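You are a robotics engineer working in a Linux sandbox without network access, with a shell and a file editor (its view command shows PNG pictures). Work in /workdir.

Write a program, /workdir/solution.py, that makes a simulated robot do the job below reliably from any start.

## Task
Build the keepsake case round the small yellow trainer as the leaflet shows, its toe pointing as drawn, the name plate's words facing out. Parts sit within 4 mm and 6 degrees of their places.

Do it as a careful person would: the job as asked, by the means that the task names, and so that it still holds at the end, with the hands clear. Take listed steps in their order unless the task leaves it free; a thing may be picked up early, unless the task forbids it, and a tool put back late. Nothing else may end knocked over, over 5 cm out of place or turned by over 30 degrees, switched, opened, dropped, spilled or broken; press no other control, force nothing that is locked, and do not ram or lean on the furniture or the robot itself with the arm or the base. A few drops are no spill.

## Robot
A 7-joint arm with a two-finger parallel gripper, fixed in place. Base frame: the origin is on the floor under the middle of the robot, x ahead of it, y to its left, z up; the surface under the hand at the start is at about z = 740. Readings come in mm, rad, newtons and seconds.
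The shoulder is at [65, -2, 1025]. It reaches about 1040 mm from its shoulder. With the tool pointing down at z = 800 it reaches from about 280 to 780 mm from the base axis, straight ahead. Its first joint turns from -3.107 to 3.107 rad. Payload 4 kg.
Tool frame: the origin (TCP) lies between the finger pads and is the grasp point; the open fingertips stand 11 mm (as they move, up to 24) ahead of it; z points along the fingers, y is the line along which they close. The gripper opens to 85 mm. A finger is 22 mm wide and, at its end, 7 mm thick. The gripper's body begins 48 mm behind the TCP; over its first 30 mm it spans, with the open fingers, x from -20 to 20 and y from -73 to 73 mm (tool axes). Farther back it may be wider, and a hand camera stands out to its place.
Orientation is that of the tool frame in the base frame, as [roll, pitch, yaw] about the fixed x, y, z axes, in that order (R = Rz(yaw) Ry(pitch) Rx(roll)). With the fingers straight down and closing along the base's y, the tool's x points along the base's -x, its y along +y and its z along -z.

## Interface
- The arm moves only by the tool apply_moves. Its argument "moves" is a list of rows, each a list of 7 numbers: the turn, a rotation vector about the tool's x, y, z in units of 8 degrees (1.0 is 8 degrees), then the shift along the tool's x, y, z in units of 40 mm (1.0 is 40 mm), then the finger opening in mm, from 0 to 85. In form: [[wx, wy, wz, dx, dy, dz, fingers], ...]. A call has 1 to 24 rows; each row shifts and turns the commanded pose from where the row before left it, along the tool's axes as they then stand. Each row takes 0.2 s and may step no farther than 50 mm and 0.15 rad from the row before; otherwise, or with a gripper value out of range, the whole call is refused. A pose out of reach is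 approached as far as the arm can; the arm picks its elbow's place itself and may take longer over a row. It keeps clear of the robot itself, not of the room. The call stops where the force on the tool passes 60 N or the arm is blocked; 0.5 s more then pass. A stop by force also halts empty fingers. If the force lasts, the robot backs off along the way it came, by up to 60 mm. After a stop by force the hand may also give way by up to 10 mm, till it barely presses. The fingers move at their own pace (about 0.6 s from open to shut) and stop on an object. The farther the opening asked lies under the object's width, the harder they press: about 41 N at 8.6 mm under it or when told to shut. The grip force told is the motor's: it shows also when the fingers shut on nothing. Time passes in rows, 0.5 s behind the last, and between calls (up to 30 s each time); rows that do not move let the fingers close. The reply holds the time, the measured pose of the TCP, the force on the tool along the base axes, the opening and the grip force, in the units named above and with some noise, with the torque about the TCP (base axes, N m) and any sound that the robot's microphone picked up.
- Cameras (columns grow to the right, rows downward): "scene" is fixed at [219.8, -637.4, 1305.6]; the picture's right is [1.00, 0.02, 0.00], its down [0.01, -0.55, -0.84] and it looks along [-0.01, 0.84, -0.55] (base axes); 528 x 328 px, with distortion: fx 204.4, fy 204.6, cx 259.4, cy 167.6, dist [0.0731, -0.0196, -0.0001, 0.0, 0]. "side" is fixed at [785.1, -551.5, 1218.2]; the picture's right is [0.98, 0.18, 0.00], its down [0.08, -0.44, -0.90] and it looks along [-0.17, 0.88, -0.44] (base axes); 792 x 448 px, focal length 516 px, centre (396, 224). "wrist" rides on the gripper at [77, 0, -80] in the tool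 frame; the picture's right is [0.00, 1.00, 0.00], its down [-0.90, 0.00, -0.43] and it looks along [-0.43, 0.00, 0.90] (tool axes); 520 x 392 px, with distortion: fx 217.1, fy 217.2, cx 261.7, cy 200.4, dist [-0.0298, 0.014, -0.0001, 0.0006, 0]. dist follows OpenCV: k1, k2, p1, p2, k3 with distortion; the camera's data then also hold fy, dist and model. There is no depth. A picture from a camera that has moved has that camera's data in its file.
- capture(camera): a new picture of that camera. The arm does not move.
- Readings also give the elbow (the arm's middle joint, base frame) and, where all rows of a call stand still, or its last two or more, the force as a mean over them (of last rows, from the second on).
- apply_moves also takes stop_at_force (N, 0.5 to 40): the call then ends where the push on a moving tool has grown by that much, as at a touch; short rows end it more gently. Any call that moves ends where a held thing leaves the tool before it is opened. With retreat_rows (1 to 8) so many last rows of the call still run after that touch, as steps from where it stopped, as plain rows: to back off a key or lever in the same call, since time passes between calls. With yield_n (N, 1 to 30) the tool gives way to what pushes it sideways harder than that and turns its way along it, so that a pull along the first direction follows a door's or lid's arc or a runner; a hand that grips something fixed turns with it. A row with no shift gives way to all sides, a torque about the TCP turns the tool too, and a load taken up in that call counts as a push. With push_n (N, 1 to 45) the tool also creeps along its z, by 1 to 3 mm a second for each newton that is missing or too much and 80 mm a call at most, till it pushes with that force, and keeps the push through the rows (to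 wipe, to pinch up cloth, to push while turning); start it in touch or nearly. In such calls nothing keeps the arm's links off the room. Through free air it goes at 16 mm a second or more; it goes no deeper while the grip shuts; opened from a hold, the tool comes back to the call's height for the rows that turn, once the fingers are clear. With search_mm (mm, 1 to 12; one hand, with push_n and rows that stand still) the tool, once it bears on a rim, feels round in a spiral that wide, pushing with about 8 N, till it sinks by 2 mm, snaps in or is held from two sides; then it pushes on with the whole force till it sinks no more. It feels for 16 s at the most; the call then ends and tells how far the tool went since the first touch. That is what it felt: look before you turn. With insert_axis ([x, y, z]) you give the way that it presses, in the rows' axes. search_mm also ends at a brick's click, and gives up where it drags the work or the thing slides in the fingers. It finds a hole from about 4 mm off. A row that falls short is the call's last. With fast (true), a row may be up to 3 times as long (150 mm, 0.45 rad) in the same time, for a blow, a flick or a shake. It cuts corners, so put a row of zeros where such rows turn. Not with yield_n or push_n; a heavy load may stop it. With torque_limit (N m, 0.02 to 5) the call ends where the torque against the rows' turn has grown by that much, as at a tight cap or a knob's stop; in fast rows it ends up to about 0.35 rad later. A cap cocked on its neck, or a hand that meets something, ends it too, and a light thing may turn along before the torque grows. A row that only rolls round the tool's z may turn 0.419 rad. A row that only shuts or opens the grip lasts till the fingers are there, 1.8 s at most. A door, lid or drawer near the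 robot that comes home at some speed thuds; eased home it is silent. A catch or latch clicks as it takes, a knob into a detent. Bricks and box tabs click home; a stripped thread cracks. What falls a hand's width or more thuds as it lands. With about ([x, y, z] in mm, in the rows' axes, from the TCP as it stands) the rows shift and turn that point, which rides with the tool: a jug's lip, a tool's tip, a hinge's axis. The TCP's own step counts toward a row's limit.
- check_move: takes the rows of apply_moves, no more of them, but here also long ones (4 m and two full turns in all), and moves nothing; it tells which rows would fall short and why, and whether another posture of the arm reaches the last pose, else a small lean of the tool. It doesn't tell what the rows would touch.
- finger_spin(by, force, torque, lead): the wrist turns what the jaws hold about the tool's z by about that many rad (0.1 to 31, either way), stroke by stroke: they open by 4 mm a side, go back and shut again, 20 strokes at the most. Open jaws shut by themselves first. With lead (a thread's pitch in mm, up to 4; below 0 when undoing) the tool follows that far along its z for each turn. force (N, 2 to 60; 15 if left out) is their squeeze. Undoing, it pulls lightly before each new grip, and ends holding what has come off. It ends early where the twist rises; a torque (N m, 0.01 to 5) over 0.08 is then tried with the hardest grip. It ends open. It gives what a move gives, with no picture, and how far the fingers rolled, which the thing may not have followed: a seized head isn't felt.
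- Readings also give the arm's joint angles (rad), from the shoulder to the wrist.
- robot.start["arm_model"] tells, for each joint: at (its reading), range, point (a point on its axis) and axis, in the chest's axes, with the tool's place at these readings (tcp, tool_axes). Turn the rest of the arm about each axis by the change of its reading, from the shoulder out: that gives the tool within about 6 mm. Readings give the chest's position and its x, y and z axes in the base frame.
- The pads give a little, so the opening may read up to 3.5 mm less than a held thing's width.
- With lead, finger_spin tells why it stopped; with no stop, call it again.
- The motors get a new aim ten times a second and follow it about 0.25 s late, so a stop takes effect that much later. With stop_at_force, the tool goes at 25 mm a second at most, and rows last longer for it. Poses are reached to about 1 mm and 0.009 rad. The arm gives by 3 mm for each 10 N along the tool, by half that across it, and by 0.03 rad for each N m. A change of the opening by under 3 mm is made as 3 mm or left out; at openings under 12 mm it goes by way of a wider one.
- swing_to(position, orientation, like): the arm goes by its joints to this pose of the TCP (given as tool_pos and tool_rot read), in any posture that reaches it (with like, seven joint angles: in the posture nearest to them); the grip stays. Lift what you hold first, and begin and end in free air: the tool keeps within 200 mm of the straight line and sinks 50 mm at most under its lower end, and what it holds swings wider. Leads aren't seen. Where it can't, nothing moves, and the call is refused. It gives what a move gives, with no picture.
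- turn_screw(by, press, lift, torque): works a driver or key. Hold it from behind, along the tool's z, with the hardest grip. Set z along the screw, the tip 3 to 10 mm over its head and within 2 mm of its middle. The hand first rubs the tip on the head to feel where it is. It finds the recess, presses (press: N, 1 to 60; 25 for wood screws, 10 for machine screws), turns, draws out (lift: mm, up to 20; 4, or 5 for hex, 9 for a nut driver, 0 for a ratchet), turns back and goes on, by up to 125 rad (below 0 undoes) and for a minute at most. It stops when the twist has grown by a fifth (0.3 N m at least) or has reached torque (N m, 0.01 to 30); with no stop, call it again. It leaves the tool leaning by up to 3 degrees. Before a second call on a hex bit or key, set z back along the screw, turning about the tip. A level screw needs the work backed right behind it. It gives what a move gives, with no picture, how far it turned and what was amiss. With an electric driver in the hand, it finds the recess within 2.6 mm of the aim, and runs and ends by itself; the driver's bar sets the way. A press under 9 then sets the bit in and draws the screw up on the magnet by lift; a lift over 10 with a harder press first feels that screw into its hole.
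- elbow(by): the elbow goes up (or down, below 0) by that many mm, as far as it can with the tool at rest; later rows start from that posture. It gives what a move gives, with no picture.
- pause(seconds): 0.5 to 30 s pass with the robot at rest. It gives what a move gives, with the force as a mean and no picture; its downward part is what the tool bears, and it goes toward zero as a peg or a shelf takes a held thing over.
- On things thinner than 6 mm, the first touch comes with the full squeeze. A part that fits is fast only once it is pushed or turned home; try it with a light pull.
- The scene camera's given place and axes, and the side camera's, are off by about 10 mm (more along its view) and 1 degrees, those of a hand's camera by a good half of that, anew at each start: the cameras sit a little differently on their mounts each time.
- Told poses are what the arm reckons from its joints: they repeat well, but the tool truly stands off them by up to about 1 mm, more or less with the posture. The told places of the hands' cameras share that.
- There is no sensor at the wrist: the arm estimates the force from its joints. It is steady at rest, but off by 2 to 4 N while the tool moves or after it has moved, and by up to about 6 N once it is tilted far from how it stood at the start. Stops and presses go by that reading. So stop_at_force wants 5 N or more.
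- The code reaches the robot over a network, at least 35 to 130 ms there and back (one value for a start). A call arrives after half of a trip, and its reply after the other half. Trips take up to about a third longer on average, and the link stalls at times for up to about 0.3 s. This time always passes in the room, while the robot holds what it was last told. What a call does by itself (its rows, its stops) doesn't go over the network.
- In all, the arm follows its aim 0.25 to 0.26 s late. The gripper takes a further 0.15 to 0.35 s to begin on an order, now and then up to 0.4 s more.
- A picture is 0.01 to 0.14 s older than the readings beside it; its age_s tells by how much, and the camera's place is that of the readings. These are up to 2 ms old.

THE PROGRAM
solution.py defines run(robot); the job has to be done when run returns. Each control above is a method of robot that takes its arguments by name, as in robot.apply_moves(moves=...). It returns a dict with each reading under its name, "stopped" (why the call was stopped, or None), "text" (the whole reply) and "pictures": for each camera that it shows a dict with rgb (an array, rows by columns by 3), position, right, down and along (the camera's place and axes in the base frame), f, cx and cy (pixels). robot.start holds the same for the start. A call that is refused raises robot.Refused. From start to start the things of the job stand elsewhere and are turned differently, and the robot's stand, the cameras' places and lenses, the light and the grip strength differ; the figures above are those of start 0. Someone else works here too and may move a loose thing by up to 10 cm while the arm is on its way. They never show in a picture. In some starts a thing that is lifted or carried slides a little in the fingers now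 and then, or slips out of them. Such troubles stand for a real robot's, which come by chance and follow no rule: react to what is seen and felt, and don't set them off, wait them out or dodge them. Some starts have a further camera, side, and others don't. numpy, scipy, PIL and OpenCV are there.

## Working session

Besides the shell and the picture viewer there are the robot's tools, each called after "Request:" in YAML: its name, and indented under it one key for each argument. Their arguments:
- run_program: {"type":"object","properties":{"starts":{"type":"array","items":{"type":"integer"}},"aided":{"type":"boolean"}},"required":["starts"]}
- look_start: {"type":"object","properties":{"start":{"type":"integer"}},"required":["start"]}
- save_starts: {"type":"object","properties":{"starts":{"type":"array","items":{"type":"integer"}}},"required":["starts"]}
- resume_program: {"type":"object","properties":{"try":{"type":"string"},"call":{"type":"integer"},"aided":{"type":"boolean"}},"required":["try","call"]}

Start 0 reads:
clock: 0.0
tool_pos: [203.5, 412.7, 1044.8]
tool_rot: [3.14, 0.0, -3.141]
wrist_force: [-0.2, -0.3, -0.1]
ft_torque: [0.06, -0.02, 0.01]
finger_gap: 85.2
finger_force: 0.1
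joint angles: [1.248, 0.314, 0.021, 1.482, -0.007, 1.344, 1.915]
elbow: [105.9, 122.0, 1425.0]
chest position: [-0.0, -0.0, 1024.7]
chest axes: [[1.0, 0.0, 0.0], [0.0, 1.0, 0.0], [0.0, 0.0, 1.0]]
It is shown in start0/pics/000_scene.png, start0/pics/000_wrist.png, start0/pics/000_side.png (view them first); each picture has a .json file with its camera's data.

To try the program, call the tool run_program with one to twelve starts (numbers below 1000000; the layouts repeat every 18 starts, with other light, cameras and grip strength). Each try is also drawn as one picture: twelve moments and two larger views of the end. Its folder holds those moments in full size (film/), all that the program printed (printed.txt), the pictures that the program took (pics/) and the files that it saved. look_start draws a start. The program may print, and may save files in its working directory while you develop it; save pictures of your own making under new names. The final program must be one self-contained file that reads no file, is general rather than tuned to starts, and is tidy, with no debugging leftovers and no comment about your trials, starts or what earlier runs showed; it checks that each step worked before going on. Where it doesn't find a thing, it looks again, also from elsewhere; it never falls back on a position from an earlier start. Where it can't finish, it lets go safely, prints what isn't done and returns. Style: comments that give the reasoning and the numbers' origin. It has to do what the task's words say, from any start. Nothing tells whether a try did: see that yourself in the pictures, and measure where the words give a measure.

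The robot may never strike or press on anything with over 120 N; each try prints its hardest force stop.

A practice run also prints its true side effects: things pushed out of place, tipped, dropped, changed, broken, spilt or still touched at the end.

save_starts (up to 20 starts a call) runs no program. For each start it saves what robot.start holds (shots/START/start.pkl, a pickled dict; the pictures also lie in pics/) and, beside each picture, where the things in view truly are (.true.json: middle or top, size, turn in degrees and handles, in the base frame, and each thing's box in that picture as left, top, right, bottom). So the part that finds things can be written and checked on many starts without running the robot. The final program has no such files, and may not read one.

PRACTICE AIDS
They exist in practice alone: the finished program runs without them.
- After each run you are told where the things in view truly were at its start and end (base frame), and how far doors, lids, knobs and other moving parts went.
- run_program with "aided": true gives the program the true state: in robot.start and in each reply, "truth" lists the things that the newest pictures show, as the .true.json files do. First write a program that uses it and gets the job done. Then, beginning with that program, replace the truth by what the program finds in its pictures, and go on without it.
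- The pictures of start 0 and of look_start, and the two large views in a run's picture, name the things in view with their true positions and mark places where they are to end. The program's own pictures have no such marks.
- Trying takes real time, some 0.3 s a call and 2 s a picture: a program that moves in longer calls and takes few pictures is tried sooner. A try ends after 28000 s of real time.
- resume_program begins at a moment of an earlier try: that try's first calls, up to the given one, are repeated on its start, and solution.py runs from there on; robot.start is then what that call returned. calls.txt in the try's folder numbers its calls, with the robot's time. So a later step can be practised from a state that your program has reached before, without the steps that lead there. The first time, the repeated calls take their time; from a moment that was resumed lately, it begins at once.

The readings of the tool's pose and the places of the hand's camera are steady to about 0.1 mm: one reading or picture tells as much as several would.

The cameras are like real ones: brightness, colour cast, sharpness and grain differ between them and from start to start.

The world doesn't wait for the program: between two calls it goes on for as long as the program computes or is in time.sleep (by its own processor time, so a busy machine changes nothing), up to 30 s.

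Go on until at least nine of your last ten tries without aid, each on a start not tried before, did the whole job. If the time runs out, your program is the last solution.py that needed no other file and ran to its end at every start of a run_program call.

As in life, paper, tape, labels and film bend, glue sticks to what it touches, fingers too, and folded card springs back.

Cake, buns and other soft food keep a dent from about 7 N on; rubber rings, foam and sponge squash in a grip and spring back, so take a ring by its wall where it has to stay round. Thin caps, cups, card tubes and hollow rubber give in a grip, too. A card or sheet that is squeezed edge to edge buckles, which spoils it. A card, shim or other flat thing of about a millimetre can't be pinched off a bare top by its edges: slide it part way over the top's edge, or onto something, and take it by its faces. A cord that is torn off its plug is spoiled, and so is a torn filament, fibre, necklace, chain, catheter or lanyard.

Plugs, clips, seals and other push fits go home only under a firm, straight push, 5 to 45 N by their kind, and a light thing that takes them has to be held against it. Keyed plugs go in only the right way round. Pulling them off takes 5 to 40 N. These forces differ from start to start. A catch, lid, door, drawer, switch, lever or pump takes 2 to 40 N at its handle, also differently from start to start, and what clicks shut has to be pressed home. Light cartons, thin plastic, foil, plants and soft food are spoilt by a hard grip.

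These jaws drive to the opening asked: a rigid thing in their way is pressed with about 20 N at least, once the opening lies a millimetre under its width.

```bash
cd /workdir; ls -laR . | head -50; cat start0/pics/*.json; nproc; free -g; python3 -c "import cv2, scipy, numpy; print(cv2.__version__, scipy.__version__, numpy.__version__)"
```

```text
.:
total 16
drwxr-xr-x  4 agent agent 4096 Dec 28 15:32 .
drwxr-xr-x 22 root  root  4096 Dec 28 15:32 ..
drwxr-xr-x  2 agent agent 4096 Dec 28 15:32 pics
drwxr-xr-x  3 agent agent 4096 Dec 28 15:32 start0

./pics:
total 8
drwxr-xr-x 2 agent agent 4096 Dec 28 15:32 .
drwxr-xr-x 4 agent agent 4096 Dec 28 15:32 ..

./start0:
total 12
drwxr-xr-x 3 agent agent 4096 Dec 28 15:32 .
drwxr-xr-x 4 agent agent 4096 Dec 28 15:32 ..
drwxr-xr-x 2 agent agent 4096 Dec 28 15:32 pics

./start0/pics:
total 1048
drwxr-xr-x 2 agent agent   4096 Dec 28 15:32 .
drwxr-xr-x 3 agent agent   4096 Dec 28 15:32 ..
-rw-r--r-- 1 agent agent    272 Jan  1  1970 000_scene.json
-rw-r--r-- 1 agent agent 231907 Jan  1  1970 000_scene.png
-rw-r--r-- 1 agent agent    196 Jan  1  1970 000_side.json
-rw-r--r-- 1 agent agent 563622 Jan  1  1970 000_side.png
-rw-r--r-- 1 agent agent    271 Jan  1  1970 000_wrist.json
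-rw-r--r-- 1 agent agent 253683 Jan  1  1970 000_wrist.png
{"position": [219.8, -637.4, 1305.6], "right": [0.9999, 0.0157, 0.0], "down": [0.0086, -0.5453, -0.8382], "along": [-0.0132, 0.8381, -0.5454], "f": 204.4, "cx": 259.4, "cy": 167.6, "fy": 204.6, "dist": [0.0731, -0.0196, -0.0001, 0.0, 0], "model": "radial", "age_s": 0.091}{"position": [785.1, -551.5, 1218.2], "right": [0.9829, 0.1842, 0.0], "down": [0.0817, -0.4362, -0.8961], "along": [-0.1651, 0.8808, -0.4438], "f": 515.7, "cx": 396.0, "cy": 224.0, "age_s": 0.082}{"position": [125.6, 411.3, 1124.6], "right": [-0.0007, 1.0, 0.002], "down": [0.9025, -0.0003, 0.4305], "along": [0.4305, 0.0021, -0.9025], "f": 217.1, "cx": 261.7, "cy": 200.4, "fy": 217.2, "dist": [-0.0298, 0.014, -0.0001, 0.0006, 0], "model": "radial", "age_s": 0.041}2
               total        used        free      shared  buff/cache   available
Mem:               3           0           3           0           0           3
Swap:              0           0           0
4.12.0 1.16.1 2.3.5
```

View /workdir/start0/pics/000_scene.png

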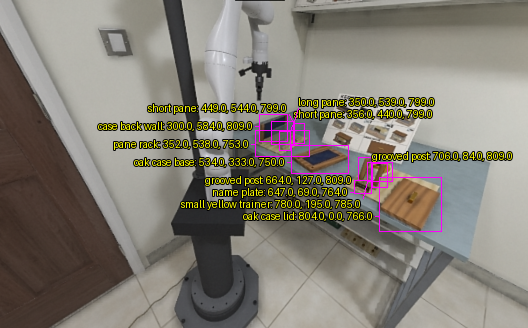

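View /workdir/start0/pics/000_wrist.png

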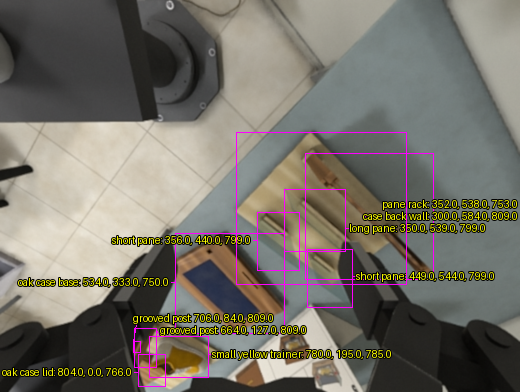

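View /workdir/start0/pics/000_side.png

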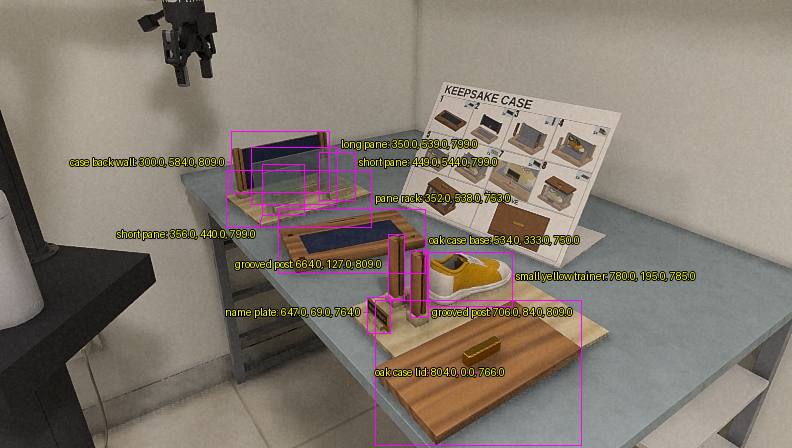

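Request:
save_starts:
  starts: [0,1,2,3,4,5,6,7,8,9,10,11,12,13,14,15,16,17]

```text
shots/0: start.pkl, pics/000_scene.true.json, pics/000_wrist.true.json, pics/000_side.true.json
shots/1: start.pkl, pics/000_scene.true.json, pics/000_wrist.true.json, pics/000_side.true.json
shots/2: start.pkl, pics/000_scene.true.json, pics/000_wrist.true.json, pics/000_side.true.json
shots/3: start.pkl, pics/000_scene.true.json, pics/000_wrist.true.json, pics/000_side.true.json
shots/4: start.pkl, pics/000_scene.true.json, pics/000_wrist.true.json, pics/000_side.true.json
shots/5: start.pkl, pics/000_scene.true.json, pics/000_wrist.true.json, pics/000_side.true.json
shots/6: start.pkl, pics/000_scene.true.json, pics/000_wrist.true.json, pics/000_side.true.json
shots/7: start.pkl, pics/000_scene.true.json, pics/000_wrist.true.json, pics/000_side.true.json
shots/8: start.pkl, pics/000_scene.true.json, pics/000_wrist.true.json, pics/000_side.true.json
shots/9: start.pkl, pics/000_scene.true.json, pics/000_wrist.true.json, pics/000_side.true.json
shots/10: start.pkl, pics/000_scene.true.json, pics/000_wrist.true.json, pics/000_side.true.json
shots/11: start.pkl, pics/000_scene.true.json, pics/000_wrist.true.json, pics/000_side.true.json
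shots/12: start.pkl, pics/000_scene.true.json, pics/000_wrist.true.json, pics/000_side.true.json
shots/13: start.pkl, pics/000_scene.true.json, pics/000_wrist.true.json, pics/000_side.true.json
shots/14: start.pkl, pics/000_scene.true.json, pics/000_wrist.true.json, pics/000_side.true.json
shots/15: start.pkl, pics/000_scene.true.json, pics/000_wrist.true.json, pics/000_side.true.json
shots/16: start.pkl, pics/000_scene.true.json, pics/000_wrist.true.json, pics/000_side.true.json
shots/17: start.pkl, pics/000_scene.true.json, pics/000_wrist.true.json, pics/000_side.true.json
```

```bash
cd /workdir; ls -R shots/0; cat shots/0/pics/000_side.true.json; python3 -c "
import pickle
d=pickle.load(open('shots/0/start.pkl','rb'))
for k,v in d.items():
    if k=='pictures':
        for c,p in v.items(): print(c,{a:(b if a!='rgb' else b.shape) for a,b in p.items()})
    else: print(k,v)
"
```

```text
shots/0:
pics
start.pkl

shots/0/pics:
000_scene.json
000_scene.png
000_scene.true.json
000_side.json
000_side.png
000_side.true.json
000_wrist.json
000_wrist.png
000_wrist.true.json
{"time_s": 0.0, "things": [{"name": "oak case base", "centre": [534.0, 333.0, 750.0], "size": [260.0, 155.0, 21.0], "yaw": -147.0, "tilt": 0, "foot_top_z": [740.0, 761.0], "box": [278, 209, 425, 273]}, {"name": "case back wall", "centre": [300.0, 584.0, 809.0], "size": [244.0, 18.0, 115.0], "yaw": 48.0, "tilt": 0, "foot_top_z": [752.0, 867.0], "box": [231, 131, 329, 192]}, {"name": "grooved post", "centre": [664.0, 127.0, 809.0], "size": [18.0, 18.0, 115.0], "yaw": -46.0, "tilt": 0, "foot_top_z": [752.0, 867.0], "box": [388, 234, 404, 299]}, {"name": "grooved post", "centre": [706.0, 84.0, 809.0], "size": [18.0, 18.0, 115.0], "yaw": -46.0, "tilt": 0, "foot_top_z": [752.0, 867.0], "box": [410, 250, 428,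 317]}, {"name": "small yellow trainer", "centre": [780.0, 195.0, 785.0], "size": [168.0, 63.0, 73.0], "yaw": 44.0, "tilt": 0, "foot_top_z": [749.0, 822.0], "box": [427, 252, 512, 306]}, {"name": "short pane", "centre": [356.0, 440.0, 799.0], "size": [90.0, 3.0, 100.0], "yaw": 48.0, "tilt": 2, "foot_top_z": [749.0, 849.0], "box": [262, 164, 304, 215]}, {"name": "short pane", "centre": [449.0, 544.0, 799.0], "size": [90.0, 3.0, 100.0], "yaw": 48.0, "tilt": 2, "foot_top_z": [749.0, 849.0], "box": [319, 152, 355, 200]}, {"name": "long pane", "centre": [350.0, 539.0, 799.0], "size": [216.0, 3.0, 100.0], "yaw": 48.0, "tilt": 2, "foot_top_z": [749.0, 849.0], "box": [251, 147, 337, 204]}, {"name": "name plate", "centre": [647.0, 69.0, 764.0], "size": [60.0, 3.0, 30.0], "yaw": -46.0, "tilt": 0, "foot_top_z": [749.0, 779.0], "box": [367, 297, 390, 333]}, {"name": "oak case lid", "centre": [804.0, 0.0, 766.0], "size": [256.0, 130.0, 36.0], "yaw": -135.0, "tilt": 4, "foot_top_z": [740.0, 792.0], "box": [375, 300, 581, 445]}, {"name": "pane rack", "centre": [352.0, 538.0, 753.0], "size": [200.0, 290.0, 27.0], "yaw": -42.0, "tilt": 0, "foot_top_z": [740.0, 767.0], "box": [226, 170, 371, 227]}]}stopped None
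text clock: 0.0
tool_pos: [203.5, 412.7, 1044.8]
tool_rot: [3.14, 0.0, -3.141]
wrist_force: [-0.2, -0.3, -0.1]
ft_torque: [0.06, -0.02, 0.01]
finger_gap: 85.2
finger_force: 0.1
joint angles: [1.248, 0.314, 0.021, 1.482, -0.007, 1.344, 1.915]
elbow: [105.9, 122.0, 1425.0]
chest position: [-0.0, -0.0, 1024.7]
chest axes: [[1.0, 0.0, 0.0], [0.0, 1.0, 0.0], [0.0, 0.0, 1.0]]
clock 0.0
tool_pos [203.5, 412.7, 1044.8]
tool_rot [3.14, 0.0, -3.141]
wrist_force [-0.2, -0.3, -0.1]
ft_torque [0.06, -0.02, 0.01]
finger_gap 85.2
finger_force 0.1
joint angles [1.248, 0.314, 0.021, 1.482, -0.007, 1.344, 1.915]
elbow [105.9, 122.0, 1425.0]
chest position [-0.0, -0.0, 1024.7]
chest axes [[1.0, 0.0, 0.0], [0.0, 1.0, 0.0], [0.0, 0.0, 1.0]]
scene {'position': array([ 219.8, -637.4, 1305.6]), 'right': array([0.9999, 0.0157, 0.    ]), 'down': array([ 0.0086, -0.5453, -0.8382]), 'along': array([-0.0132,  0.8381, -0.5454]), 'f': 204.4, 'cx': 259.4, 'cy': 167.6, 'fy': 204.6, 'dist': array([ 0.0731, -0.0196, -0.0001,  0.    ,  0.    ]), 'model': 'radial', 'age_s': 0.091, 'rgb': (328, 528, 3)}
wrist {'position': array([ 125.6,  411.3, 1124.6]), 'right': array([-7.e-04,  1.e+00,  2.e-03]), 'down': array([ 9.025e-01, -3.000e-04,  4.305e-01]), 'along': array([ 0.4305,  0.0021, -0.9025]), 'f': 217.1, 'cx': 261.7, 'cy': 200.4, 'fy': 217.2, 'dist': array([-0.0298,  0.014 , -0.0001,  0.0006,  0.    ]), 'model': 'radial', 'age_s': 0.041, 'rgb': (392, 520, 3)}
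side {'position': array([ 785.1, -551.5, 1218.2]), 'right': array([0.9829, 0.1842, 0.    ]), 'down': array([ 0.0817, -0.4362, -0.8961]), 'along': array([-0.1651,  0.8808, -0.4438]), 'f': 515.7, 'cx': 396.0, 'cy': 224.0, 'age_s': 0.082, 'rgb': (448, 792, 3)}
arm_model {'at': [1.24756, 0.31416, 0.02077, 1.48266, -0.00733, 1.34373, 1.9155], 'range': [[-3.05433, 3.05433], [-2.19911, 2.19911], [-3.05433, 3.05433], [0.03491, 2.53073], [-3.05433, 3.05433], [-2.04204, 2.04204], [-3.05433, 3.05433]], 'point': [[60.0, 0.0, -128.4], [65.1, -1.7, 0.0], [91.8, 57.9, 200.1], [106.4, 121.7, 400.1], [169.0, 315.1, 353.4], [203.7, 412.3, 329.6], [203.5, 412.6, 162.2]], 'axis': [[0.0, 0.0, 1.0], [-0.9482, 0.3176, 0.0], [-0.0982, -0.293, -0.951], [-0.9418, 0.3362, -0.0064], [-0.3291, -0.9173, 0.2241], [-0.9412, 0.3378, 0.0007], [0.0003, -0.0013, 1.0]], 'slides': [False, False, False, False, False, False, False], 'tcp': [203.4, 412.7, 20.1], 'tool_axes': [[-1.0, -0.0001, 0.0003], [-0.0001, 1.0, 0.0013], [-0.0003, 0.0013, -1.0]]}
```

```bash
cd /workdir; python3 -c "
import json,glob,pickle
import numpy as np
for s in range(18):
    T={}
    d=pickle.load(open(f'shots/{s}/start.pkl','rb'))
    print('==',s,d['tool_pos'],d['tool_rot'],d['chest position'],d['joint angles'], d['arm_model']['point'][1])
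    for c,p in d['pictures'].items(): print('   ',c,p['position'],p['along'],p['f'],p['rgb'].shape)
    best=[]
    for f in glob.glob(f'shots/{s}/pics/*.true.json'):
        for t in json.load(open(f))['things']:
            T[(t['name'],tuple(t['centre']))]=t
    for k in sorted(T):
        t=T[k]; print('    ',t['name'],t['centre'],t['size'],t['yaw'],t['tilt'],t['foot_top_z'])
" > summary.txt; head -100 summary.txt
python3 -c "
import cv2,numpy as np
ims=[cv2.imread(f'/workdir/shots/{s}/pics/000_side.png') for s in range(18)]
print([i.shape for i in ims])
"
```

```text
== 0 [203.5, 412.7, 1044.8] [3.14, 0.0, -3.141] [-0.0, -0.0, 1024.7] [1.248, 0.314, 0.021, 1.482, -0.007, 1.344, 1.915] [65.1, -1.7, 0.0]
    scene [ 219.8 -637.4 1305.6] [-0.0132  0.8381 -0.5454] 204.4 (328, 528, 3)
    wrist [ 125.6  411.3 1124.6] [ 0.4305  0.0021 -0.9025] 217.1 (392, 520, 3)
    side [ 785.1 -551.5 1218.2] [-0.1651  0.8808 -0.4438] 515.7 (448, 792, 3)
     case back wall [300.0, 584.0, 809.0] [244.0, 18.0, 115.0] 48.0 0 [752.0, 867.0]
     grooved post [664.0, 127.0, 809.0] [18.0, 18.0, 115.0] -46.0 0 [752.0, 867.0]
     grooved post [706.0, 84.0, 809.0] [18.0, 18.0, 115.0] -46.0 0 [752.0, 867.0]
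     long pane [350.0, 539.0, 799.0] [216.0, 3.0, 100.0] 48.0 2 [749.0, 849.0]
     name plate [647.0, 69.0, 764.0] [60.0, 3.0, 30.0] -46.0 0 [749.0, 779.0]
     oak case base [534.0, 333.0, 750.0] [260.0, 155.0, 21.0] -147.0 0 [740.0, 761.0]
     oak case lid [804.0, 0.0, 766.0] [256.0, 130.0, 36.0] -135.0 4 [740.0, 792.0]
     pane rack [352.0, 538.0, 753.0] [200.0, 290.0, 27.0] -42.0 0 [740.0, 767.0]
     short pane [356.0, 440.0, 799.0] [90.0, 3.0, 100.0] 48.0 2 [749.0, 849.0]
     short pane [449.0, 544.0, 799.0] [90.0, 3.0, 100.0] 48.0 2 [749.0, 849.0]
     small yellow trainer [780.0, 195.0, 785.0] [168.0, 63.0, 73.0] 44.0 0 [749.0, 822.0]
== 1 [400.2, 172.4, 987.1] [3.141, 0.0, -3.141] [0.1, 0.0, 1024.9] [-0.072, 0.311, -0.696, 1.768, 0.216, 1.14, 2.449] [59.6, -5.4, 0.0]
    scene [ 222.5 -488.3 1304.7] [ 0.1605  0.7786 -0.6066] 260.8 (328, 528, 3)
    wrist [ 324.2  171.2 1067. ] [ 4.289e-01 -2.000e-04 -9.033e-01] 217.1 (392, 520, 3)
    side [ 727.3 -840.6 1134.1] [-0.1011  0.961  -0.2574] 615.4 (448, 792, 3)
     case back wall [228.0, 447.0, 809.0] [244.0, 18.0, 115.0] 49.0 0 [752.0, 867.0]
     case lid board [672.0, -8.0, 752.0] [270.0, 300.0, 25.0] -37.0 0 [740.0, 765.0]
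     grooved post [543.0, -5.0, 809.0] [18.0, 18.0, 115.0] -37.0 0 [752.0, 867.0]
     grooved post [591.0, -41.0, 809.0] [18.0, 18.0, 115.0] -37.0 0 [752.0, 867.0]
     leaflet [665.0, 410.0, 873.0] [420.0, 193.0, 265.0] -47.0 0 [740.0, 1005.0]
     long pane [279.0, 402.0, 799.0] [216.0, 3.0, 100.0] 49.0 2 [749.0, 849.0]
     name plate [535.0, -65.0, 764.0] [60.0, 3.0, 30.0] -37.0 0 [749.0, 779.0]
     oak case base [448.0, 219.0, 750.0] [260.0, 155.0, 21.0] 22.0 0 [740.0, 761.0]
     oak case lid [805.0, -52.0, 767.0] [256.0, 130.0, 36.0] 11.0 0 [749.0, 785.0]
     pane rack [281.0, 400.0, 753.0] [200.0, 290.0, 27.0] -41.0 0 [740.0, 767.0]
     short pane [286.0, 303.0, 799.0] [90.0, 3.0, 100.0] 49.0 2 [749.0, 849.0]
     short pane [378.0, 408.0, 799.0] [90.0, 3.0, 100.0] 49.0 2 [749.0, 849.0]
     small yellow trainer [646.0, 81.0, 785.0] [168.0, 63.0, 73.0] 53.0 0 [749.0, 822.0]
== 2 [305.7, 344.3, 994.7] [3.138, 0.0, 3.14] [0.1, -0.1, 1024.8] [0.948, 0.318, 0.0, 1.646, -0.002, 1.175, 2.196] [64.4, -3.1, 0.0]
    scene [ 227.8 -637.7 1469.8] [ 0.5149  0.8136 -0.27  ] 251.8 (328, 528, 3)
    wrist [ 229.2  345.3 1074.3] [ 4.303e-01  6.000e-04 -9.028e-01] 217.1 (392, 520, 3)
    side [ 725.5 -758.8 1129.5] [ 0.0277  0.9671 -0.253 ] 615.4 (448, 792, 3)
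     case back wall [369.0, 552.0, 809.0] [244.0, 18.0, 115.0] 41.0 0 [752.0, 867.0]
     grooved post [669.0, 122.0, 809.0] [18.0, 18.0, 115.0] -46.0 0 [752.0, 867.0]
     grooved post [710.0, 78.0, 809.0] [18.0, 18.0, 115.0] -46.0 0 [752.0, 867.0]
     long pane [413.0, 501.0, 799.0] [216.0, 3.0, 100.0] 41.0 2 [749.0, 849.0]
     name plate [651.0, 64.0, 764.0] [60.0, 3.0, 30.0] -46.0 0 [749.0, 779.0]
     oak case base [589.0, 336.0, 750.0] [260.0, 155.0, 21.0] 56.0 0 [740.0, 761.0]
     oak case lid [915.0, 26.0, 767.0] [256.0, 130.0, 36.0] 82.0 0 [749.0, 785.0]
     pane rack [414.0, 499.0, 753.0] [200.0, 290.0, 27.0] -49.0 0 [740.0, 767.0]
     short pane [405.0, 402.0, 799.0] [90.0, 3.0, 100.0] 41.0 2 [749.0, 849.0]
     short pane [512.0, 493.0, 799.0] [90.0, 3.0, 100.0] 41.0 2 [749.0, 849.0]
     small yellow trainer [784.0, 189.0, 785.0] [168.0, 63.0, 73.0] 44.0 0 [749.0, 822.0]
== 3 [428.8, 297.8, 1025.7] [-3.142, -0.002, 3.14] [-0.2, -0.1, 1024.8] [0.586, 0.421, -0.14, 1.393, 0.058, 1.333, 2.412] [63.0, -4.5, 0.0]
    scene [  63.5 -643.3 1314.6] [0.8959 0.4409 0.0538] 174.6 (328, 528, 3)
    wrist [ 353.   297.5 1105.3] [ 4.298e-01 -7.000e-04 -9.029e-01] 217.1 (392, 520, 3)
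    side [ 980.  -640.5 1235.2] [-0.2807  0.8753 -0.3938] 615.4 (448, 792, 3)
     case back wall [354.0, 511.0, 809.0] [244.0, 18.0, 115.0] 58.0 0 [752.0, 867.0]
     grooved post [687.0, 67.0, 809.0] [18.0, 18.0, 115.0] -36.0 0 [752.0, 867.0]
     grooved post [736.0, 32.0, 809.0] [18.0, 18.0, 115.0] -36.0 0 [752.0, 867.0]
     long pane [412.0, 475.0, 799.0] [216.0, 3.0, 100.0] 58.0 2 [749.0, 849.0]
     name plate [680.0, 7.0, 764.0] [60.0, 3.0, 30.0] -36.0 0 [749.0, 779.0]
     oak case base [609.0, 335.0, 750.0] [260.0, 155.0, 21.0] -133.0 0 [740.0, 761.0]
     oak case lid [915.0, 2.0, 767.0] [256.0, 130.0, 36.0] -156.0 0 [749.0, 785.0]
     pane rack [414.0, 474.0, 753.0] [200.0, 290.0, 27.0] -32.0 0 [740.0, 767.0]
     short pane [435.0, 379.0, 799.0] [90.0, 3.0, 100.0] 58.0 2 [749.0, 849.0]
     short pane [509.0, 498.0, 799.0] [90.0, 3.0, 100.0] 58.0 2 [749.0, 849.0]
     small yellow trainer [789.0, 154.0, 785.0] [168.0, 63.0, 73.0] 54.0 0 [749.0, 822.0]
== 4 [454.4, 70.7, 1067.1] [-3.142, 0.0, -3.14] [-0.1, -0.1, 1024.9] [-0.59, 0.417, -1.133, 1.513, 0.379, 1.45, 2.587] [57.0, -4.5, 0.0]
    scene [ 224.4  494.2 1300.6] [ 0.29   -0.3872 -0.8752] 174.6 (328, 528, 3)
    wrist [ 377.2   71.9 1147.1] [ 4.299e-01 -8.000e-04 -9.029e-01] 217.1 (392, 520, 3)
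    side [ 770.8 -551.2 1095.9] [-0.1138  0.955  -0.274 ] 615.4 (448, 792, 3)
     case back wall [358.0, 606.0, 809.0] [244.0, 18.0, 115.0] 42.0 0 [752.0, 867.0]
     grooved post [643.0, 194.0, 809.0] [18.0, 18.0, 115.0] -38.0 0 [752.0, 867.0]
     grooved post [690.0, 158.0, 809.0] [18.0, 18.0, 115.0] -38.0 0 [752.0, 867.0]
     long pane [404.0, 556.0, 799.0] [216.0, 3.0, 100.0] 42.0 2 [749.0, 849.0]
     name plate [634.0, 134.0, 764.0] [60.0, 3.0, 30.0] -38.0 0 [749.0, 779.0]
     oak case base [568.0, 385.0, 750.0] [260.0, 155.0, 21.0] 44.0 0 [740.0, 761.0]
     oak case lid [822.0, 73.0, 765.0] [256.0, 130.0, 36.0] -138.0 4 [740.0, 789.0]
     short pane [399.0, 457.0, 799.0] [90.0, 3.0, 100.0] 42.0 2 [749.0, 849.0]
     short pane [503.0, 551.0, 799.0] [90.0, 3.0, 100.0] 42.0 2 [749.0, 849.0]
     small yellow trainer [747.0, 278.0, 785.0] [168.0, 63.0, 73.0] 52.0 0 [749.0, 822.0]
== 5 [444.8, 116.4, 1035.6] [-3.142, 0.0, 3.142] [-0.1, 0.1, 1024.6] [-0.454, 0.435, -1.096, 1.59, 0.394, 1.36, 2.454] [57.6, -4.8, 0.0]
    scene [  56.3  495.4 1460.9] [ 0.4191 -0.3021 -0.8562] 268.8 (328, 528, 3)
    wrist [ 368.   117.8 1115.1] [ 4.315e-01  2.000e-04 -9.021e-01] 217.1 (392, 520, 3)
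    side [ 756.7 -629.9 1137.4] [-0.1075  0.9469 -0.3031] 615.4 (448, 792, 3)
     case back wall [258.0, 625.0, 809.0] [244.0, 18.0, 115.0] 50.0 0 [752.0, 867.0]
     case lid board [736.0, 173.0, 752.0] [270.0, 300.0, 25.0] -42.0 0 [740.0, 765.0]
     grooved post [608.0, 188.0, 809.0] [18.0, 18.0, 115.0] -42.0 0 [752.0, 867.0]
     grooved post [652.0, 148.0, 809.0] [18.0, 18.0, 115.0] -42.0 0 [752.0, 867.0]
     long pane [310.0, 581.0, 799.0] [216.0, 3.0, 100.0] 50.0 2 [749.0, 849.0]
     name plate [594.0, 129.0, 764.0] [60.0, 3.0, 30.0] -42.0 0 [749.0, 779.0]
     oak case base [474.0, 343.0, 750.0] [260.0, 155.0, 21.0] 147.0 0 [740.0, 761.0]
     oak case lid [806.0, 49.0, 767.0] [256.0, 130.0, 36.0] -100.0 4 [740.0, 793.0]
     short pane [318.0, 482.0, 799.0] [90.0, 3.0, 100.0] 50.0 2 [749.0, 849.0]
     short pane [408.0, 589.0, 799.0] [90.0, 3.0, 100.0] 50.0 2 [749.0, 849.0]
     small yellow trainer [718.0, 263.0, 785.0] [168.0, 63.0, 73.0] 48.0 0 [749.0, 822.0]
== 6 [416.8, 39.1, 1085.1] [3.141, 0.002, 3.142] [0.1, 0.0, 1024.8] [2.149, -0.564, 1.419, 1.639, 0.557, 1.593, 2.398] [64.5, 2.9, 0.0]
    scene [ 225.3 -639.7 1304.2] [ 0.3517  0.688  -0.6348] 221.2 (328, 528, 3)
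    wrist [ 339.8   37.7 1164.7] [ 4.307e-01  7.000e-04 -9.025e-01] 217.1 (392, 520, 3)
    side [ 658.4 -754.3 1141.6] [ 0.0443  0.9532 -0.299 ] 615.4 (448, 792, 3)
     case back wall [317.0, 520.0, 809.0] [244.0, 18.0, 115.0] 45.0 0 [752.0, 867.0]
     grooved post [632.0, 79.0, 809.0] [18.0, 18.0, 115.0] -45.0 0 [752.0, 867.0]
     grooved post [674.0, 37.0, 809.0] [18.0, 18.0, 115.0] -45.0 0 [752.0, 867.0]
     long pane [366.0, 472.0, 799.0] [216.0, 3.0, 100.0] 45.0 2 [749.0, 849.0]
     name plate [615.0, 20.0, 764.0] [60.0, 3.0, 30.0] -45.0 0 [749.0, 779.0]
[(448, 792, 3), (448, 792, 3), (448, 792, 3), (448, 792, 3), (448, 792, 3), (448, 792, 3), (448, 792, 3), (448, 792, 3), (448, 792, 3), (448, 792, 3), (448, 792, 3), (448, 792, 3), (448, 792, 3), (448, 792, 3), (448, 792, 3), (448, 792, 3), (448, 792, 3), (448, 792, 3)]
```

```bash
cd /workdir; grep -E "==|base|lid|rack|trainer|leaflet|plate" summary.txt | cut -c1-130 | sed -n 40,200p
python3 -c "
import cv2,numpy as np
ims=[cv2.imread(f'/workdir/shots/{s}/pics/000_side.png') for s in range(18)]
for k in range(2):
    m=np.vstack([np.hstack([cv2.resize(ims[k*9+r*3+c],(594,336),interpolation=cv2.INTER_AREA) for c in range(3)]) for r in range(3)])
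    cv2.imwrite(f'pics/side_{k}.png',m)
ims=[cv2.imread(f'/workdir/shots/{s}/pics/000_wrist.png') for s in range(18)]
m=np.vstack([np.hstack([cv2.resize(ims[r*6+c],(312,235),interpolation=cv2.INTER_AREA) for c in range(6)]) for r in range(3)])
cv2.imwrite('pics/wrist_all.png',m)
"
```

```text
     oak case base [563.0, 262.0, 750.0] [260.0, 155.0, 21.0] 55.0 0 [740.0, 761.0]
     oak case lid [837.0, -66.0, 765.0] [256.0, 130.0, 36.0] 18.0 4 [740.0, 790.0]
     small yellow trainer [745.0, 149.0, 785.0] [168.0, 63.0, 73.0] 45.0 0 [749.0, 822.0]
== 7 [437.8, 142.1, 1063.7] [-3.142, 0.0, -3.142] [-0.0, -0.1, 1024.6] [-0.384, 0.412, -1.094, 1.515, 0.367, 1.438, 2.417] [58.0, 
     name plate [630.0, 57.0, 764.0] [60.0, 3.0, 30.0] -49.0 0 [749.0, 779.0]
     oak case base [597.0, 330.0, 750.0] [260.0, 155.0, 21.0] -135.0 0 [740.0, 761.0]
     oak case lid [817.0, 36.0, 767.0] [256.0, 130.0, 36.0] 41.0 0 [749.0, 785.0]
     small yellow trainer [769.0, 176.0, 785.0] [168.0, 63.0, 73.0] 41.0 0 [749.0, 822.0]
== 8 [408.4, -214.6, 983.4] [3.141, 0.0, -3.141] [-0.2, -0.2, 1024.9] [-0.187, 0.314, 0.489, 1.723, -0.161, 1.143, -2.419] [59.0, 
     name plate [688.0, 12.0, 764.0] [60.0, 3.0, 30.0] -46.0 0 [749.0, 779.0]
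     oak case base [607.0, 282.0, 750.0] [260.0, 155.0, 21.0] 70.0 0 [740.0, 761.0]
     oak case lid [952.0, -16.0, 767.0] [256.0, 130.0, 36.0] -62.0 0 [749.0, 785.0]
     small yellow trainer [820.0, 138.0, 785.0] [168.0, 63.0, 73.0] 44.0 0 [749.0, 822.0]
== 9 [437.0, 153.7, 1069.3] [3.14, 0.0, 3.141] [-0.0, 0.3, 1024.7] [-0.251, 0.353, -0.902, 1.492, 0.278, 1.428, 2.482] [58.7, -5.2
     case lid board [668.0, 10.0, 752.0] [270.0, 300.0, 25.0] -38.0 0 [740.0, 765.0]
     leaflet [701.0, 394.0, 873.0] [420.0, 193.0, 265.0] -44.0 0 [740.0, 1005.0]
     name plate [530.0, -46.0, 764.0] [60.0, 3.0, 30.0] -38.0 0 [749.0, 779.0]
     oak case base [434.0, 272.0, 750.0] [260.0, 155.0, 21.0] -132.0 0 [740.0, 761.0]
     oak case lid [777.0, -58.0, 767.0] [256.0, 130.0, 36.0] -33.0 0 [749.0, 785.0]
     small yellow trainer [643.0, 98.0, 785.0] [168.0, 63.0, 73.0] 52.0 0 [749.0, 822.0]
== 10 [160.8, 430.7, 1043.9] [-3.141, 0.0, -3.142] [-0.1, -0.2, 1024.9] [1.272, 0.332, -0.094, 1.463, 0.031, 1.349, 1.773] [65.1, 
     name plate [578.0, 73.0, 764.0] [60.0, 3.0, 30.0] -42.0 0 [749.0, 779.0]
     oak case base [515.0, 301.0, 750.0] [260.0, 155.0, 21.0] -152.0 0 [740.0, 761.0]
     oak case lid [865.0, 72.0, 767.0] [256.0, 130.0, 36.0] -14.0 4 [740.0, 794.0]
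     pane rack [318.0, 508.0, 753.0] [200.0, 290.0, 27.0] -44.0 0 [740.0, 767.0]
     small yellow trainer [702.0, 208.0, 785.0] [168.0, 63.0, 73.0] 48.0 0 [749.0, 822.0]
== 11 [166.1, 428.7, 1016.0] [-3.141, 0.0, 3.14] [0.2, 0.2, 1024.7] [1.316, 0.346, -0.014, 1.534, 0.005, 1.262, 1.812] [65.2, -1.4
     name plate [471.0, 7.0, 764.0] [60.0, 3.0, 30.0] -43.0 0 [749.0, 779.0]
     oak case base [336.0, 259.0, 750.0] [260.0, 155.0, 21.0] 46.0 0 [740.0, 761.0]
     oak case lid [740.0, -17.0, 767.0] [256.0, 130.0, 36.0] 147.0 4 [740.0, 794.0]
     pane rack [210.0, 470.0, 753.0] [200.0, 290.0, 27.0] -47.0 0 [740.0, 767.0]
     small yellow trainer [596.0, 140.0, 785.0] [168.0, 63.0, 73.0] 47.0 0 [749.0, 822.0]
== 12 [393.8, 237.3, 1080.8] [-3.142, 0.0, -3.141] [-0.0, -0.1, 1024.7] [0.311, 0.264, -0.407, 1.463, 0.105, 1.436, 2.423] [61.6, 
     name plate [573.0, 71.0, 764.0] [60.0, 3.0, 30.0] -50.0 0 [749.0, 779.0]
     oak case base [500.0, 302.0, 750.0] [260.0, 155.0, 21.0] 48.0 0 [740.0, 761.0]
     oak case lid [795.0, -21.0, 767.0] [256.0, 130.0, 36.0] -46.0 4 [740.0, 794.0]
     pane rack [295.0, 518.0, 753.0] [200.0, 290.0, 27.0] -45.0 0 [740.0, 767.0]
     small yellow trainer [714.0, 187.0, 785.0] [168.0, 63.0, 73.0] 40.0 0 [749.0, 822.0]
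== 13 [402.1, 285.4, 985.8] [3.14, 0.002, -3.141] [0.1, -0.0, 1024.6] [0.545, 0.389, -0.209, 1.581, 0.086, 1.178, 2.368] [62.8, -4
     case lid board [676.0, 201.0, 752.0] [270.0, 300.0, 25.0] -43.0 0 [740.0, 765.0]
     name plate [534.0, 158.0, 764.0] [60.0, 3.0, 30.0] -43.0 0 [749.0, 779.0]
     oak case base [461.0, 404.0, 750.0] [260.0, 155.0, 21.0] -51.0 0 [740.0, 761.0]
     oak case lid [819.0, 144.0, 764.0] [256.0, 130.0, 36.0] -94.0 4 [740.0, 789.0]
     pane rack [272.0, 627.0, 753.0] [200.0, 290.0, 27.0] -54.0 0 [740.0, 767.0]
     small yellow trainer [659.0, 291.0, 785.0] [168.0, 63.0, 73.0] 47.0 0 [749.0, 822.0]
== 14 [536.9, 85.2, 1004.1] [-3.141, 0.0, 3.141] [-0.0, -0.1, 1024.8] [-0.365, 0.63, -0.963, 1.388, 0.515, 1.386, 2.541] [58.1, -5
     case lid board [691.0, -21.0, 752.0] [270.0, 300.0, 25.0] -49.0 0 [740.0, 765.0]
     leaflet [725.0, 351.0, 873.0] [420.0, 193.0, 265.0] -45.0 0 [740.0, 1005.0]
     name plate [546.0, -50.0, 764.0] [60.0, 3.0, 30.0] -49.0 0 [749.0, 779.0]
     oak case base [487.0, 189.0, 750.0] [260.0, 155.0, 21.0] 40.0 0 [740.0, 761.0]
     oak case lid [783.0, -80.0, 767.0] [256.0, 130.0, 36.0] -149.0 3 [744.0, 790.0]
     small yellow trainer [684.0, 71.0, 785.0] [168.0, 63.0, 73.0] 41.0 0 [749.0, 822.0]
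== 15 [486.7, 241.3, 1056.6] [3.142, -0.002, -3.142] [-0.1, -0.0, 1024.8] [0.267, 0.473, -0.415, 1.248, 0.187, 1.459, 2.48] [61.4,
     case lid board [609.0, 134.0, 752.0] [270.0, 300.0, 25.0] -45.0 0 [740.0, 765.0]
     leaflet [639.0, 537.0, 873.0] [420.0, 193.0, 265.0] -37.0 0 [740.0, 1005.0]
     name plate [465.0, 97.0, 764.0] [60.0, 3.0, 30.0] -45.0 0 [749.0, 779.0]
     oak case base [413.0, 326.0, 750.0] [260.0, 155.0, 21.0] -114.0 0 [740.0, 761.0]
     oak case lid [690.0, 57.0, 767.0] [256.0, 130.0, 36.0] -120.0 0 [749.0, 785.0]
     small yellow trainer [595.0, 225.0, 785.0] [168.0, 63.0, 73.0] 45.0 0 [749.0, 822.0]
== 16 [262.6, 378.0, 1077.2] [3.14, 0.0, 3.14] [0.1, 0.2, 1024.6] [1.037, 0.283, -0.054, 1.422, 0.016, 1.435, 2.051] [64.6, -2.7, 
     name plate [618.0, 24.0, 764.0] [60.0, 3.0, 30.0] -45.0 0 [749.0, 779.0]
     oak case base [526.0, 241.0, 750.0] [260.0, 155.0, 21.0] -101.0 0 [740.0, 761.0]
     oak case lid [890.0, -6.0, 767.0] [256.0, 130.0, 36.0] 151.0 4 [740.0, 794.0]
     pane rack [362.0, 473.0, 753.0] [200.0, 290.0, 27.0] -36.0 0 [740.0, 767.0]
     small yellow trainer [748.0, 153.0, 785.0] [168.0, 63.0, 73.0] 45.0 0 [749.0, 822.0]
== 17 [438.5, 304.1, 1016.9] [-3.139, 0.0, 3.141] [0.1, 0.1, 1024.9] [0.576, 0.454, -0.157, 1.372, 0.072, 1.323, 2.407] [62.9, -4.
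     leaflet [686.0, 423.0, 873.0] [420.0, 193.0, 265.0] -42.0 0 [740.0, 1005.0]
     name plate [545.0, -34.0, 764.0] [60.0, 3.0, 30.0] -50.0 0 [749.0, 779.0]
     oak case base [425.0, 230.0, 750.0] [260.0, 155.0, 21.0] -138.0 0 [740.0, 761.0]
     oak case lid [758.0, -118.0, 767.0] [256.0, 130.0, 36.0] 46.0 0 [749.0, 785.0]
     pane rack [270.0, 417.0, 753.0] [200.0, 290.0, 27.0] -51.0 0 [740.0, 767.0]
     small yellow trainer [685.0, 83.0, 785.0] [168.0, 63.0, 73.0] 40.0 0 [749.0, 822.0]
```

View /workdir/pics/side_0.png

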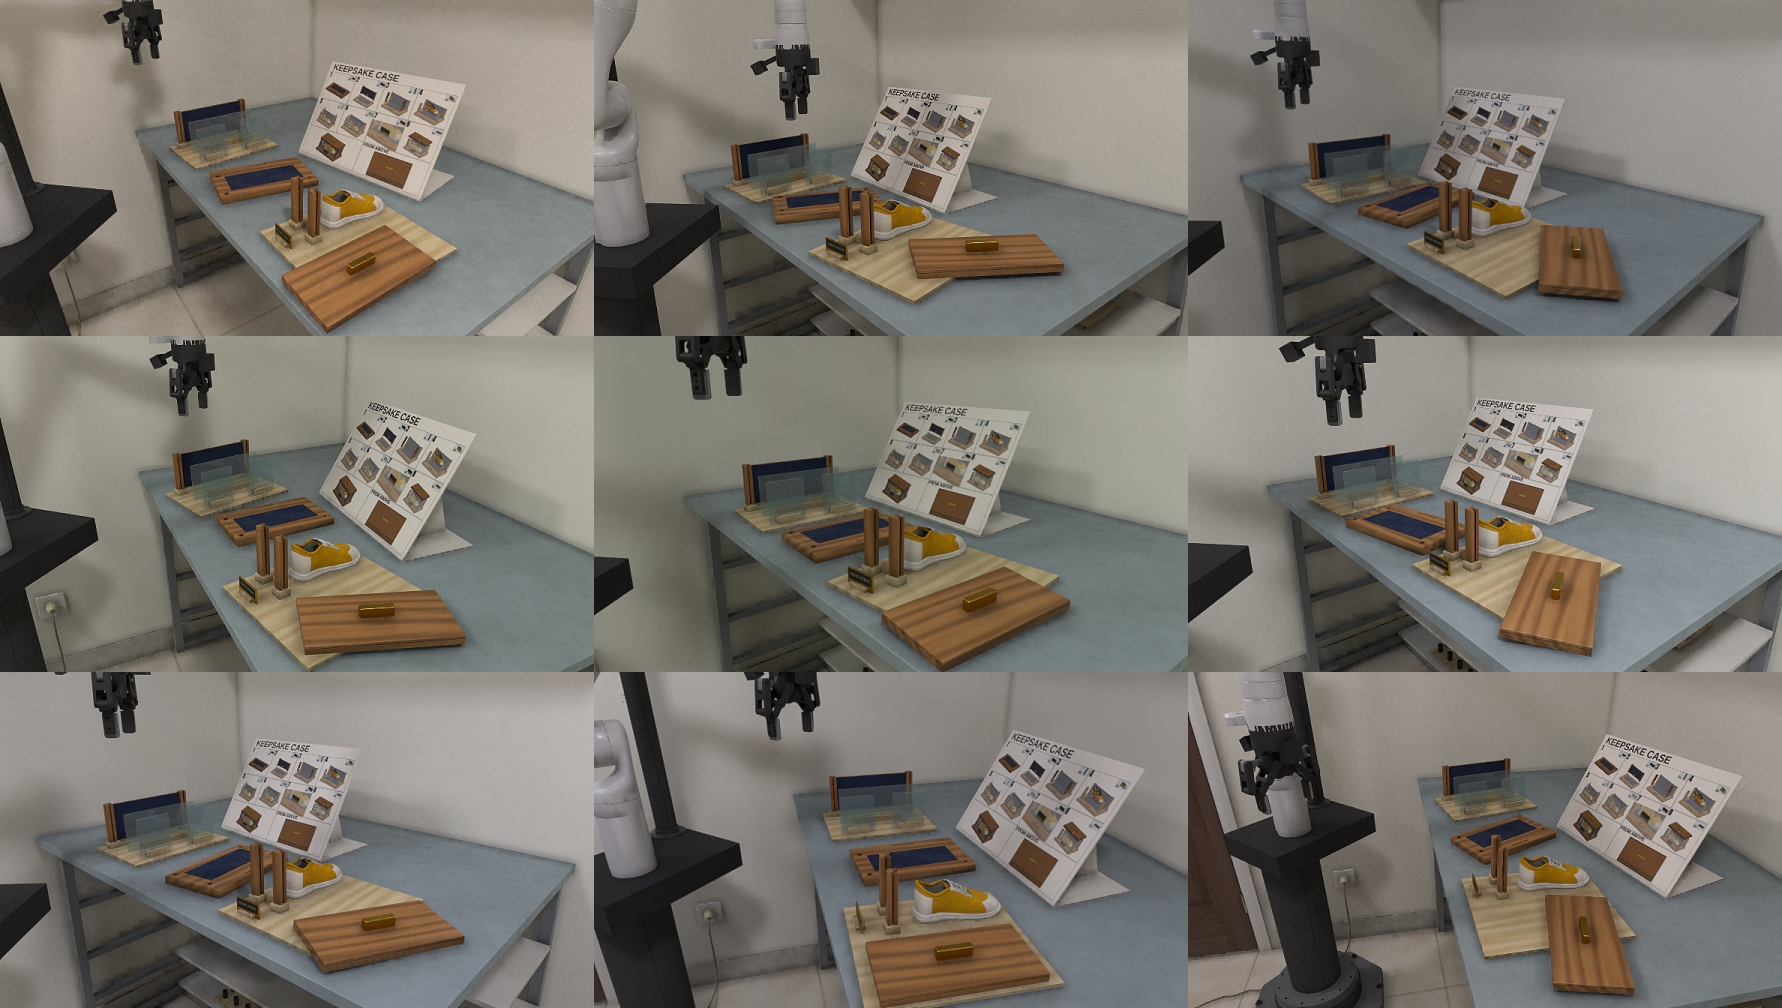

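View /workdir/pics/side_1.png

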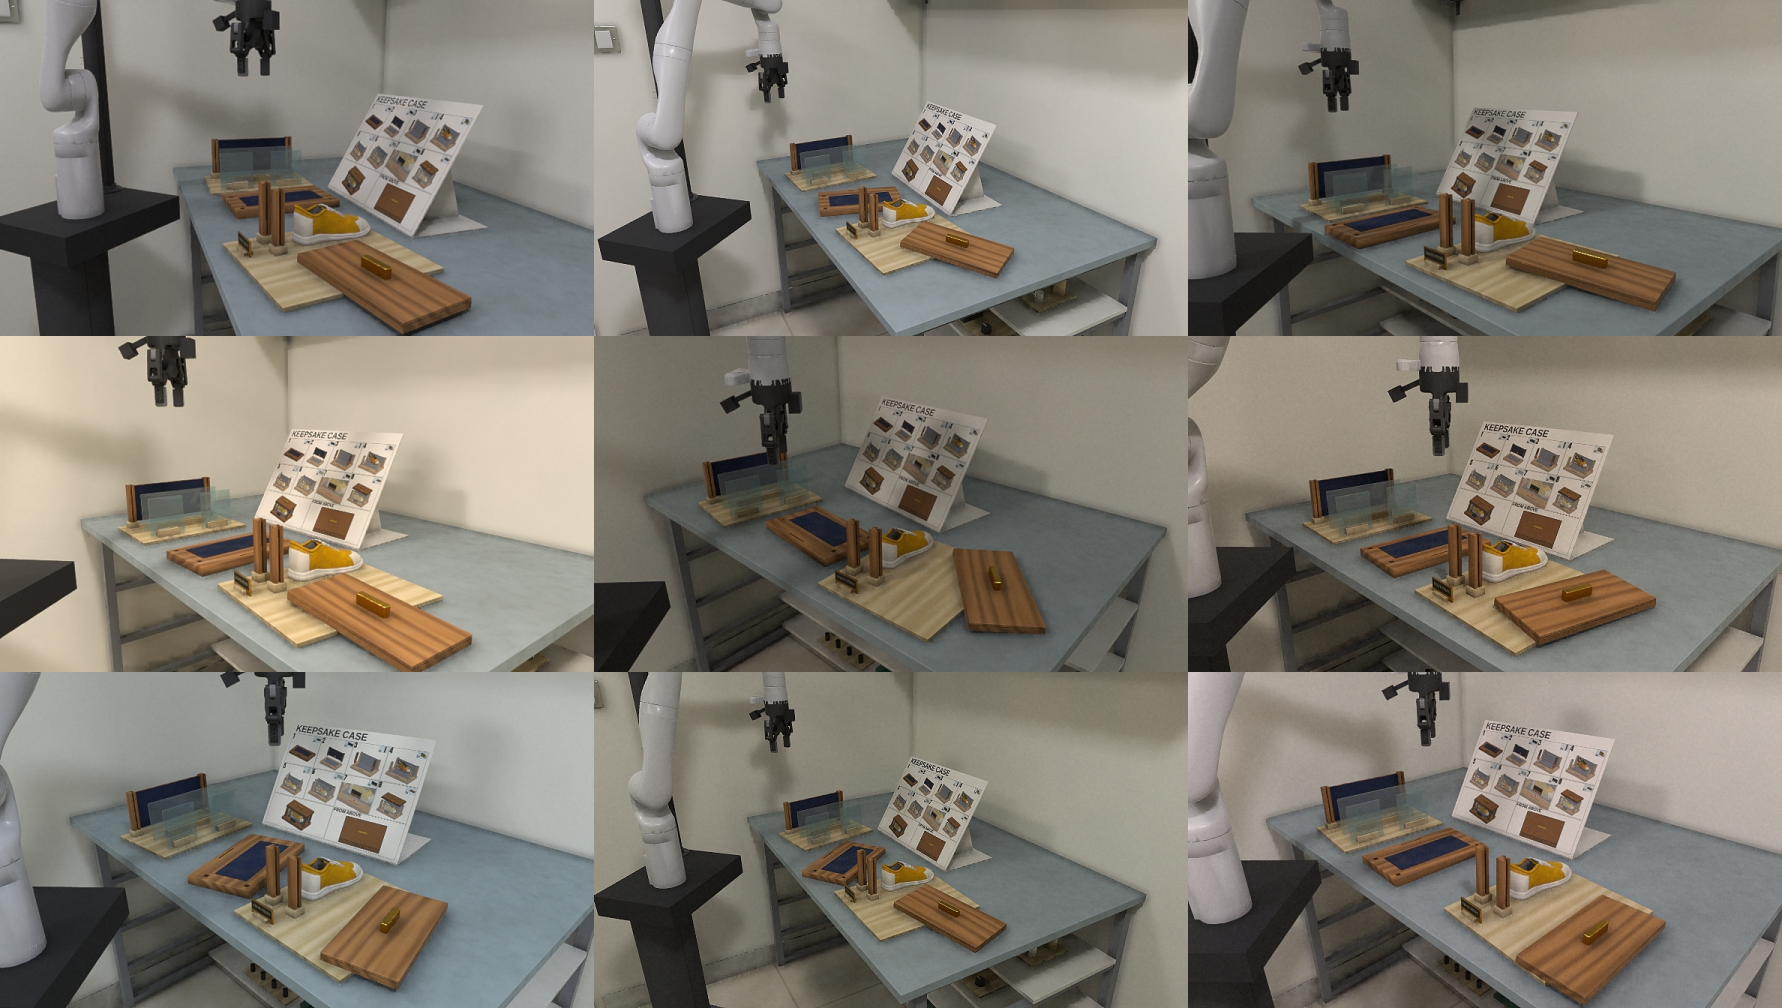

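```bash
cd /workdir; mkdir -p dev; cat > dev/motion.py <<'EOF'
import numpy as np, cv2, pickle
from scipy.spatial.transform import Rotation as Rot

def rot_of(r): return Rot.from_euler('xyz', r['tool_rot']).as_matrix()
def down(yaw, lean=0.0):
    """tool x heading = yaw (deg); lean>0 tips tool z towards -x tool"""
    a=np.radians(yaw)
    x=np.array([np.cos(a),np.sin(a),0]); z=np.array([0,0,-1.]); y=np.cross(z,x)
    return np.column_stack([x,y,z])@Rot.from_rotvec([0,-np.radians(lean),0]).as_matrix()
class Arm:
    def __init__(s,robot):
        s.r=robot; s.last=robot.start; s.grip=85
    @property
    def p(s): return np.array(s.last['tool_pos'],float)
    @property
    def R(s): return rot_of(s.last)
    def rows(s,p,R,p0=None,R0=None,step=40,turn=0.14):
        p0=s.p if p0 is None else p0; R0=s.R if R0 is None else R0
        w=Rot.from_matrix(R0.T@R).as_rotvec(); d=np.array(p)-p0
        n=int(max(1,np.ceil(np.linalg.norm(d)/step),np.ceil(np.linalg.norm(w)/turn)))
        out=[]
        for i in range(n):
            Ri=R0@Rot.from_rotvec(w*i/n).as_matrix()
            out.append([*(np.degrees(w/n)/8),*(Ri.T@d/n/40),s.grip])
        return [[float(v) for v in r] for r in out]
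    def go(s,p,R,**k):
        rows=s.rows(p,R)
        for i in range(0,len(rows),24):
            s.last=s.r.apply_moves(moves=rows[i:i+24],**k)
        print('go',np.round(p,1),'->',s.last['tool_pos'],s.last['stopped'],np.degrees(np.linalg.norm(Rot.from_matrix(s.R.T@R).as_rotvec())).round(2),s.last['joint angles'])
        return s.last
EOF
cat dev/motion.py > solution.py; cat >> solution.py <<'EOF'
def run(robot):
    a=Arm(robot)
    T={t['name']:t for t in robot.start['truth']} if isinstance(robot.start['truth'],list) else robot.start['truth']
    print(robot.start['truth'])
    L=T['leaflet']; c=np.array(L['centre']); yaw=np.radians(L['yaw'])
    ex=np.array([np.cos(yaw),np.sin(yaw),0]); ey=np.array([-np.sin(yaw),np.cos(yaw),0]); ez=np.array([0,0,1.])
    r=a.go(a.p+[0,0,80],a.R)
    print(r['text'], r['pictures'].keys())
    h=L['yaw']+90+180
    def view(target,dist,el,name,h=h):
        # camera looks at target from elevation el
        R=down(h,lean=90-el-25.5)
        along=R@np.array([-0.43,0,0.903])
        cam=target-dist*along
        p=cam-R@np.array([77,0,-80.])
        a.go(p,R)
        r=robot.capture(camera='wrist')
        cv2.imwrite(name+'.png',r['pictures']['wrist']['rgb'][...,::-1])
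    lc=c-ey*25
    view(lc+ez*-10,330,35,'leaf_all')
    up=ey*0.5+ez*0.866
    for i,u in enumerate((-140,-45,45,140)):
        view(lc+ex*u+up*45,190,35,f'leaf_t{i}')
    for i,u in enumerate((100,-100)):
        view(lc+ex*u-up*60,210,45,f'leaf_b{i}')
EOF
```

```text
(no output)
```

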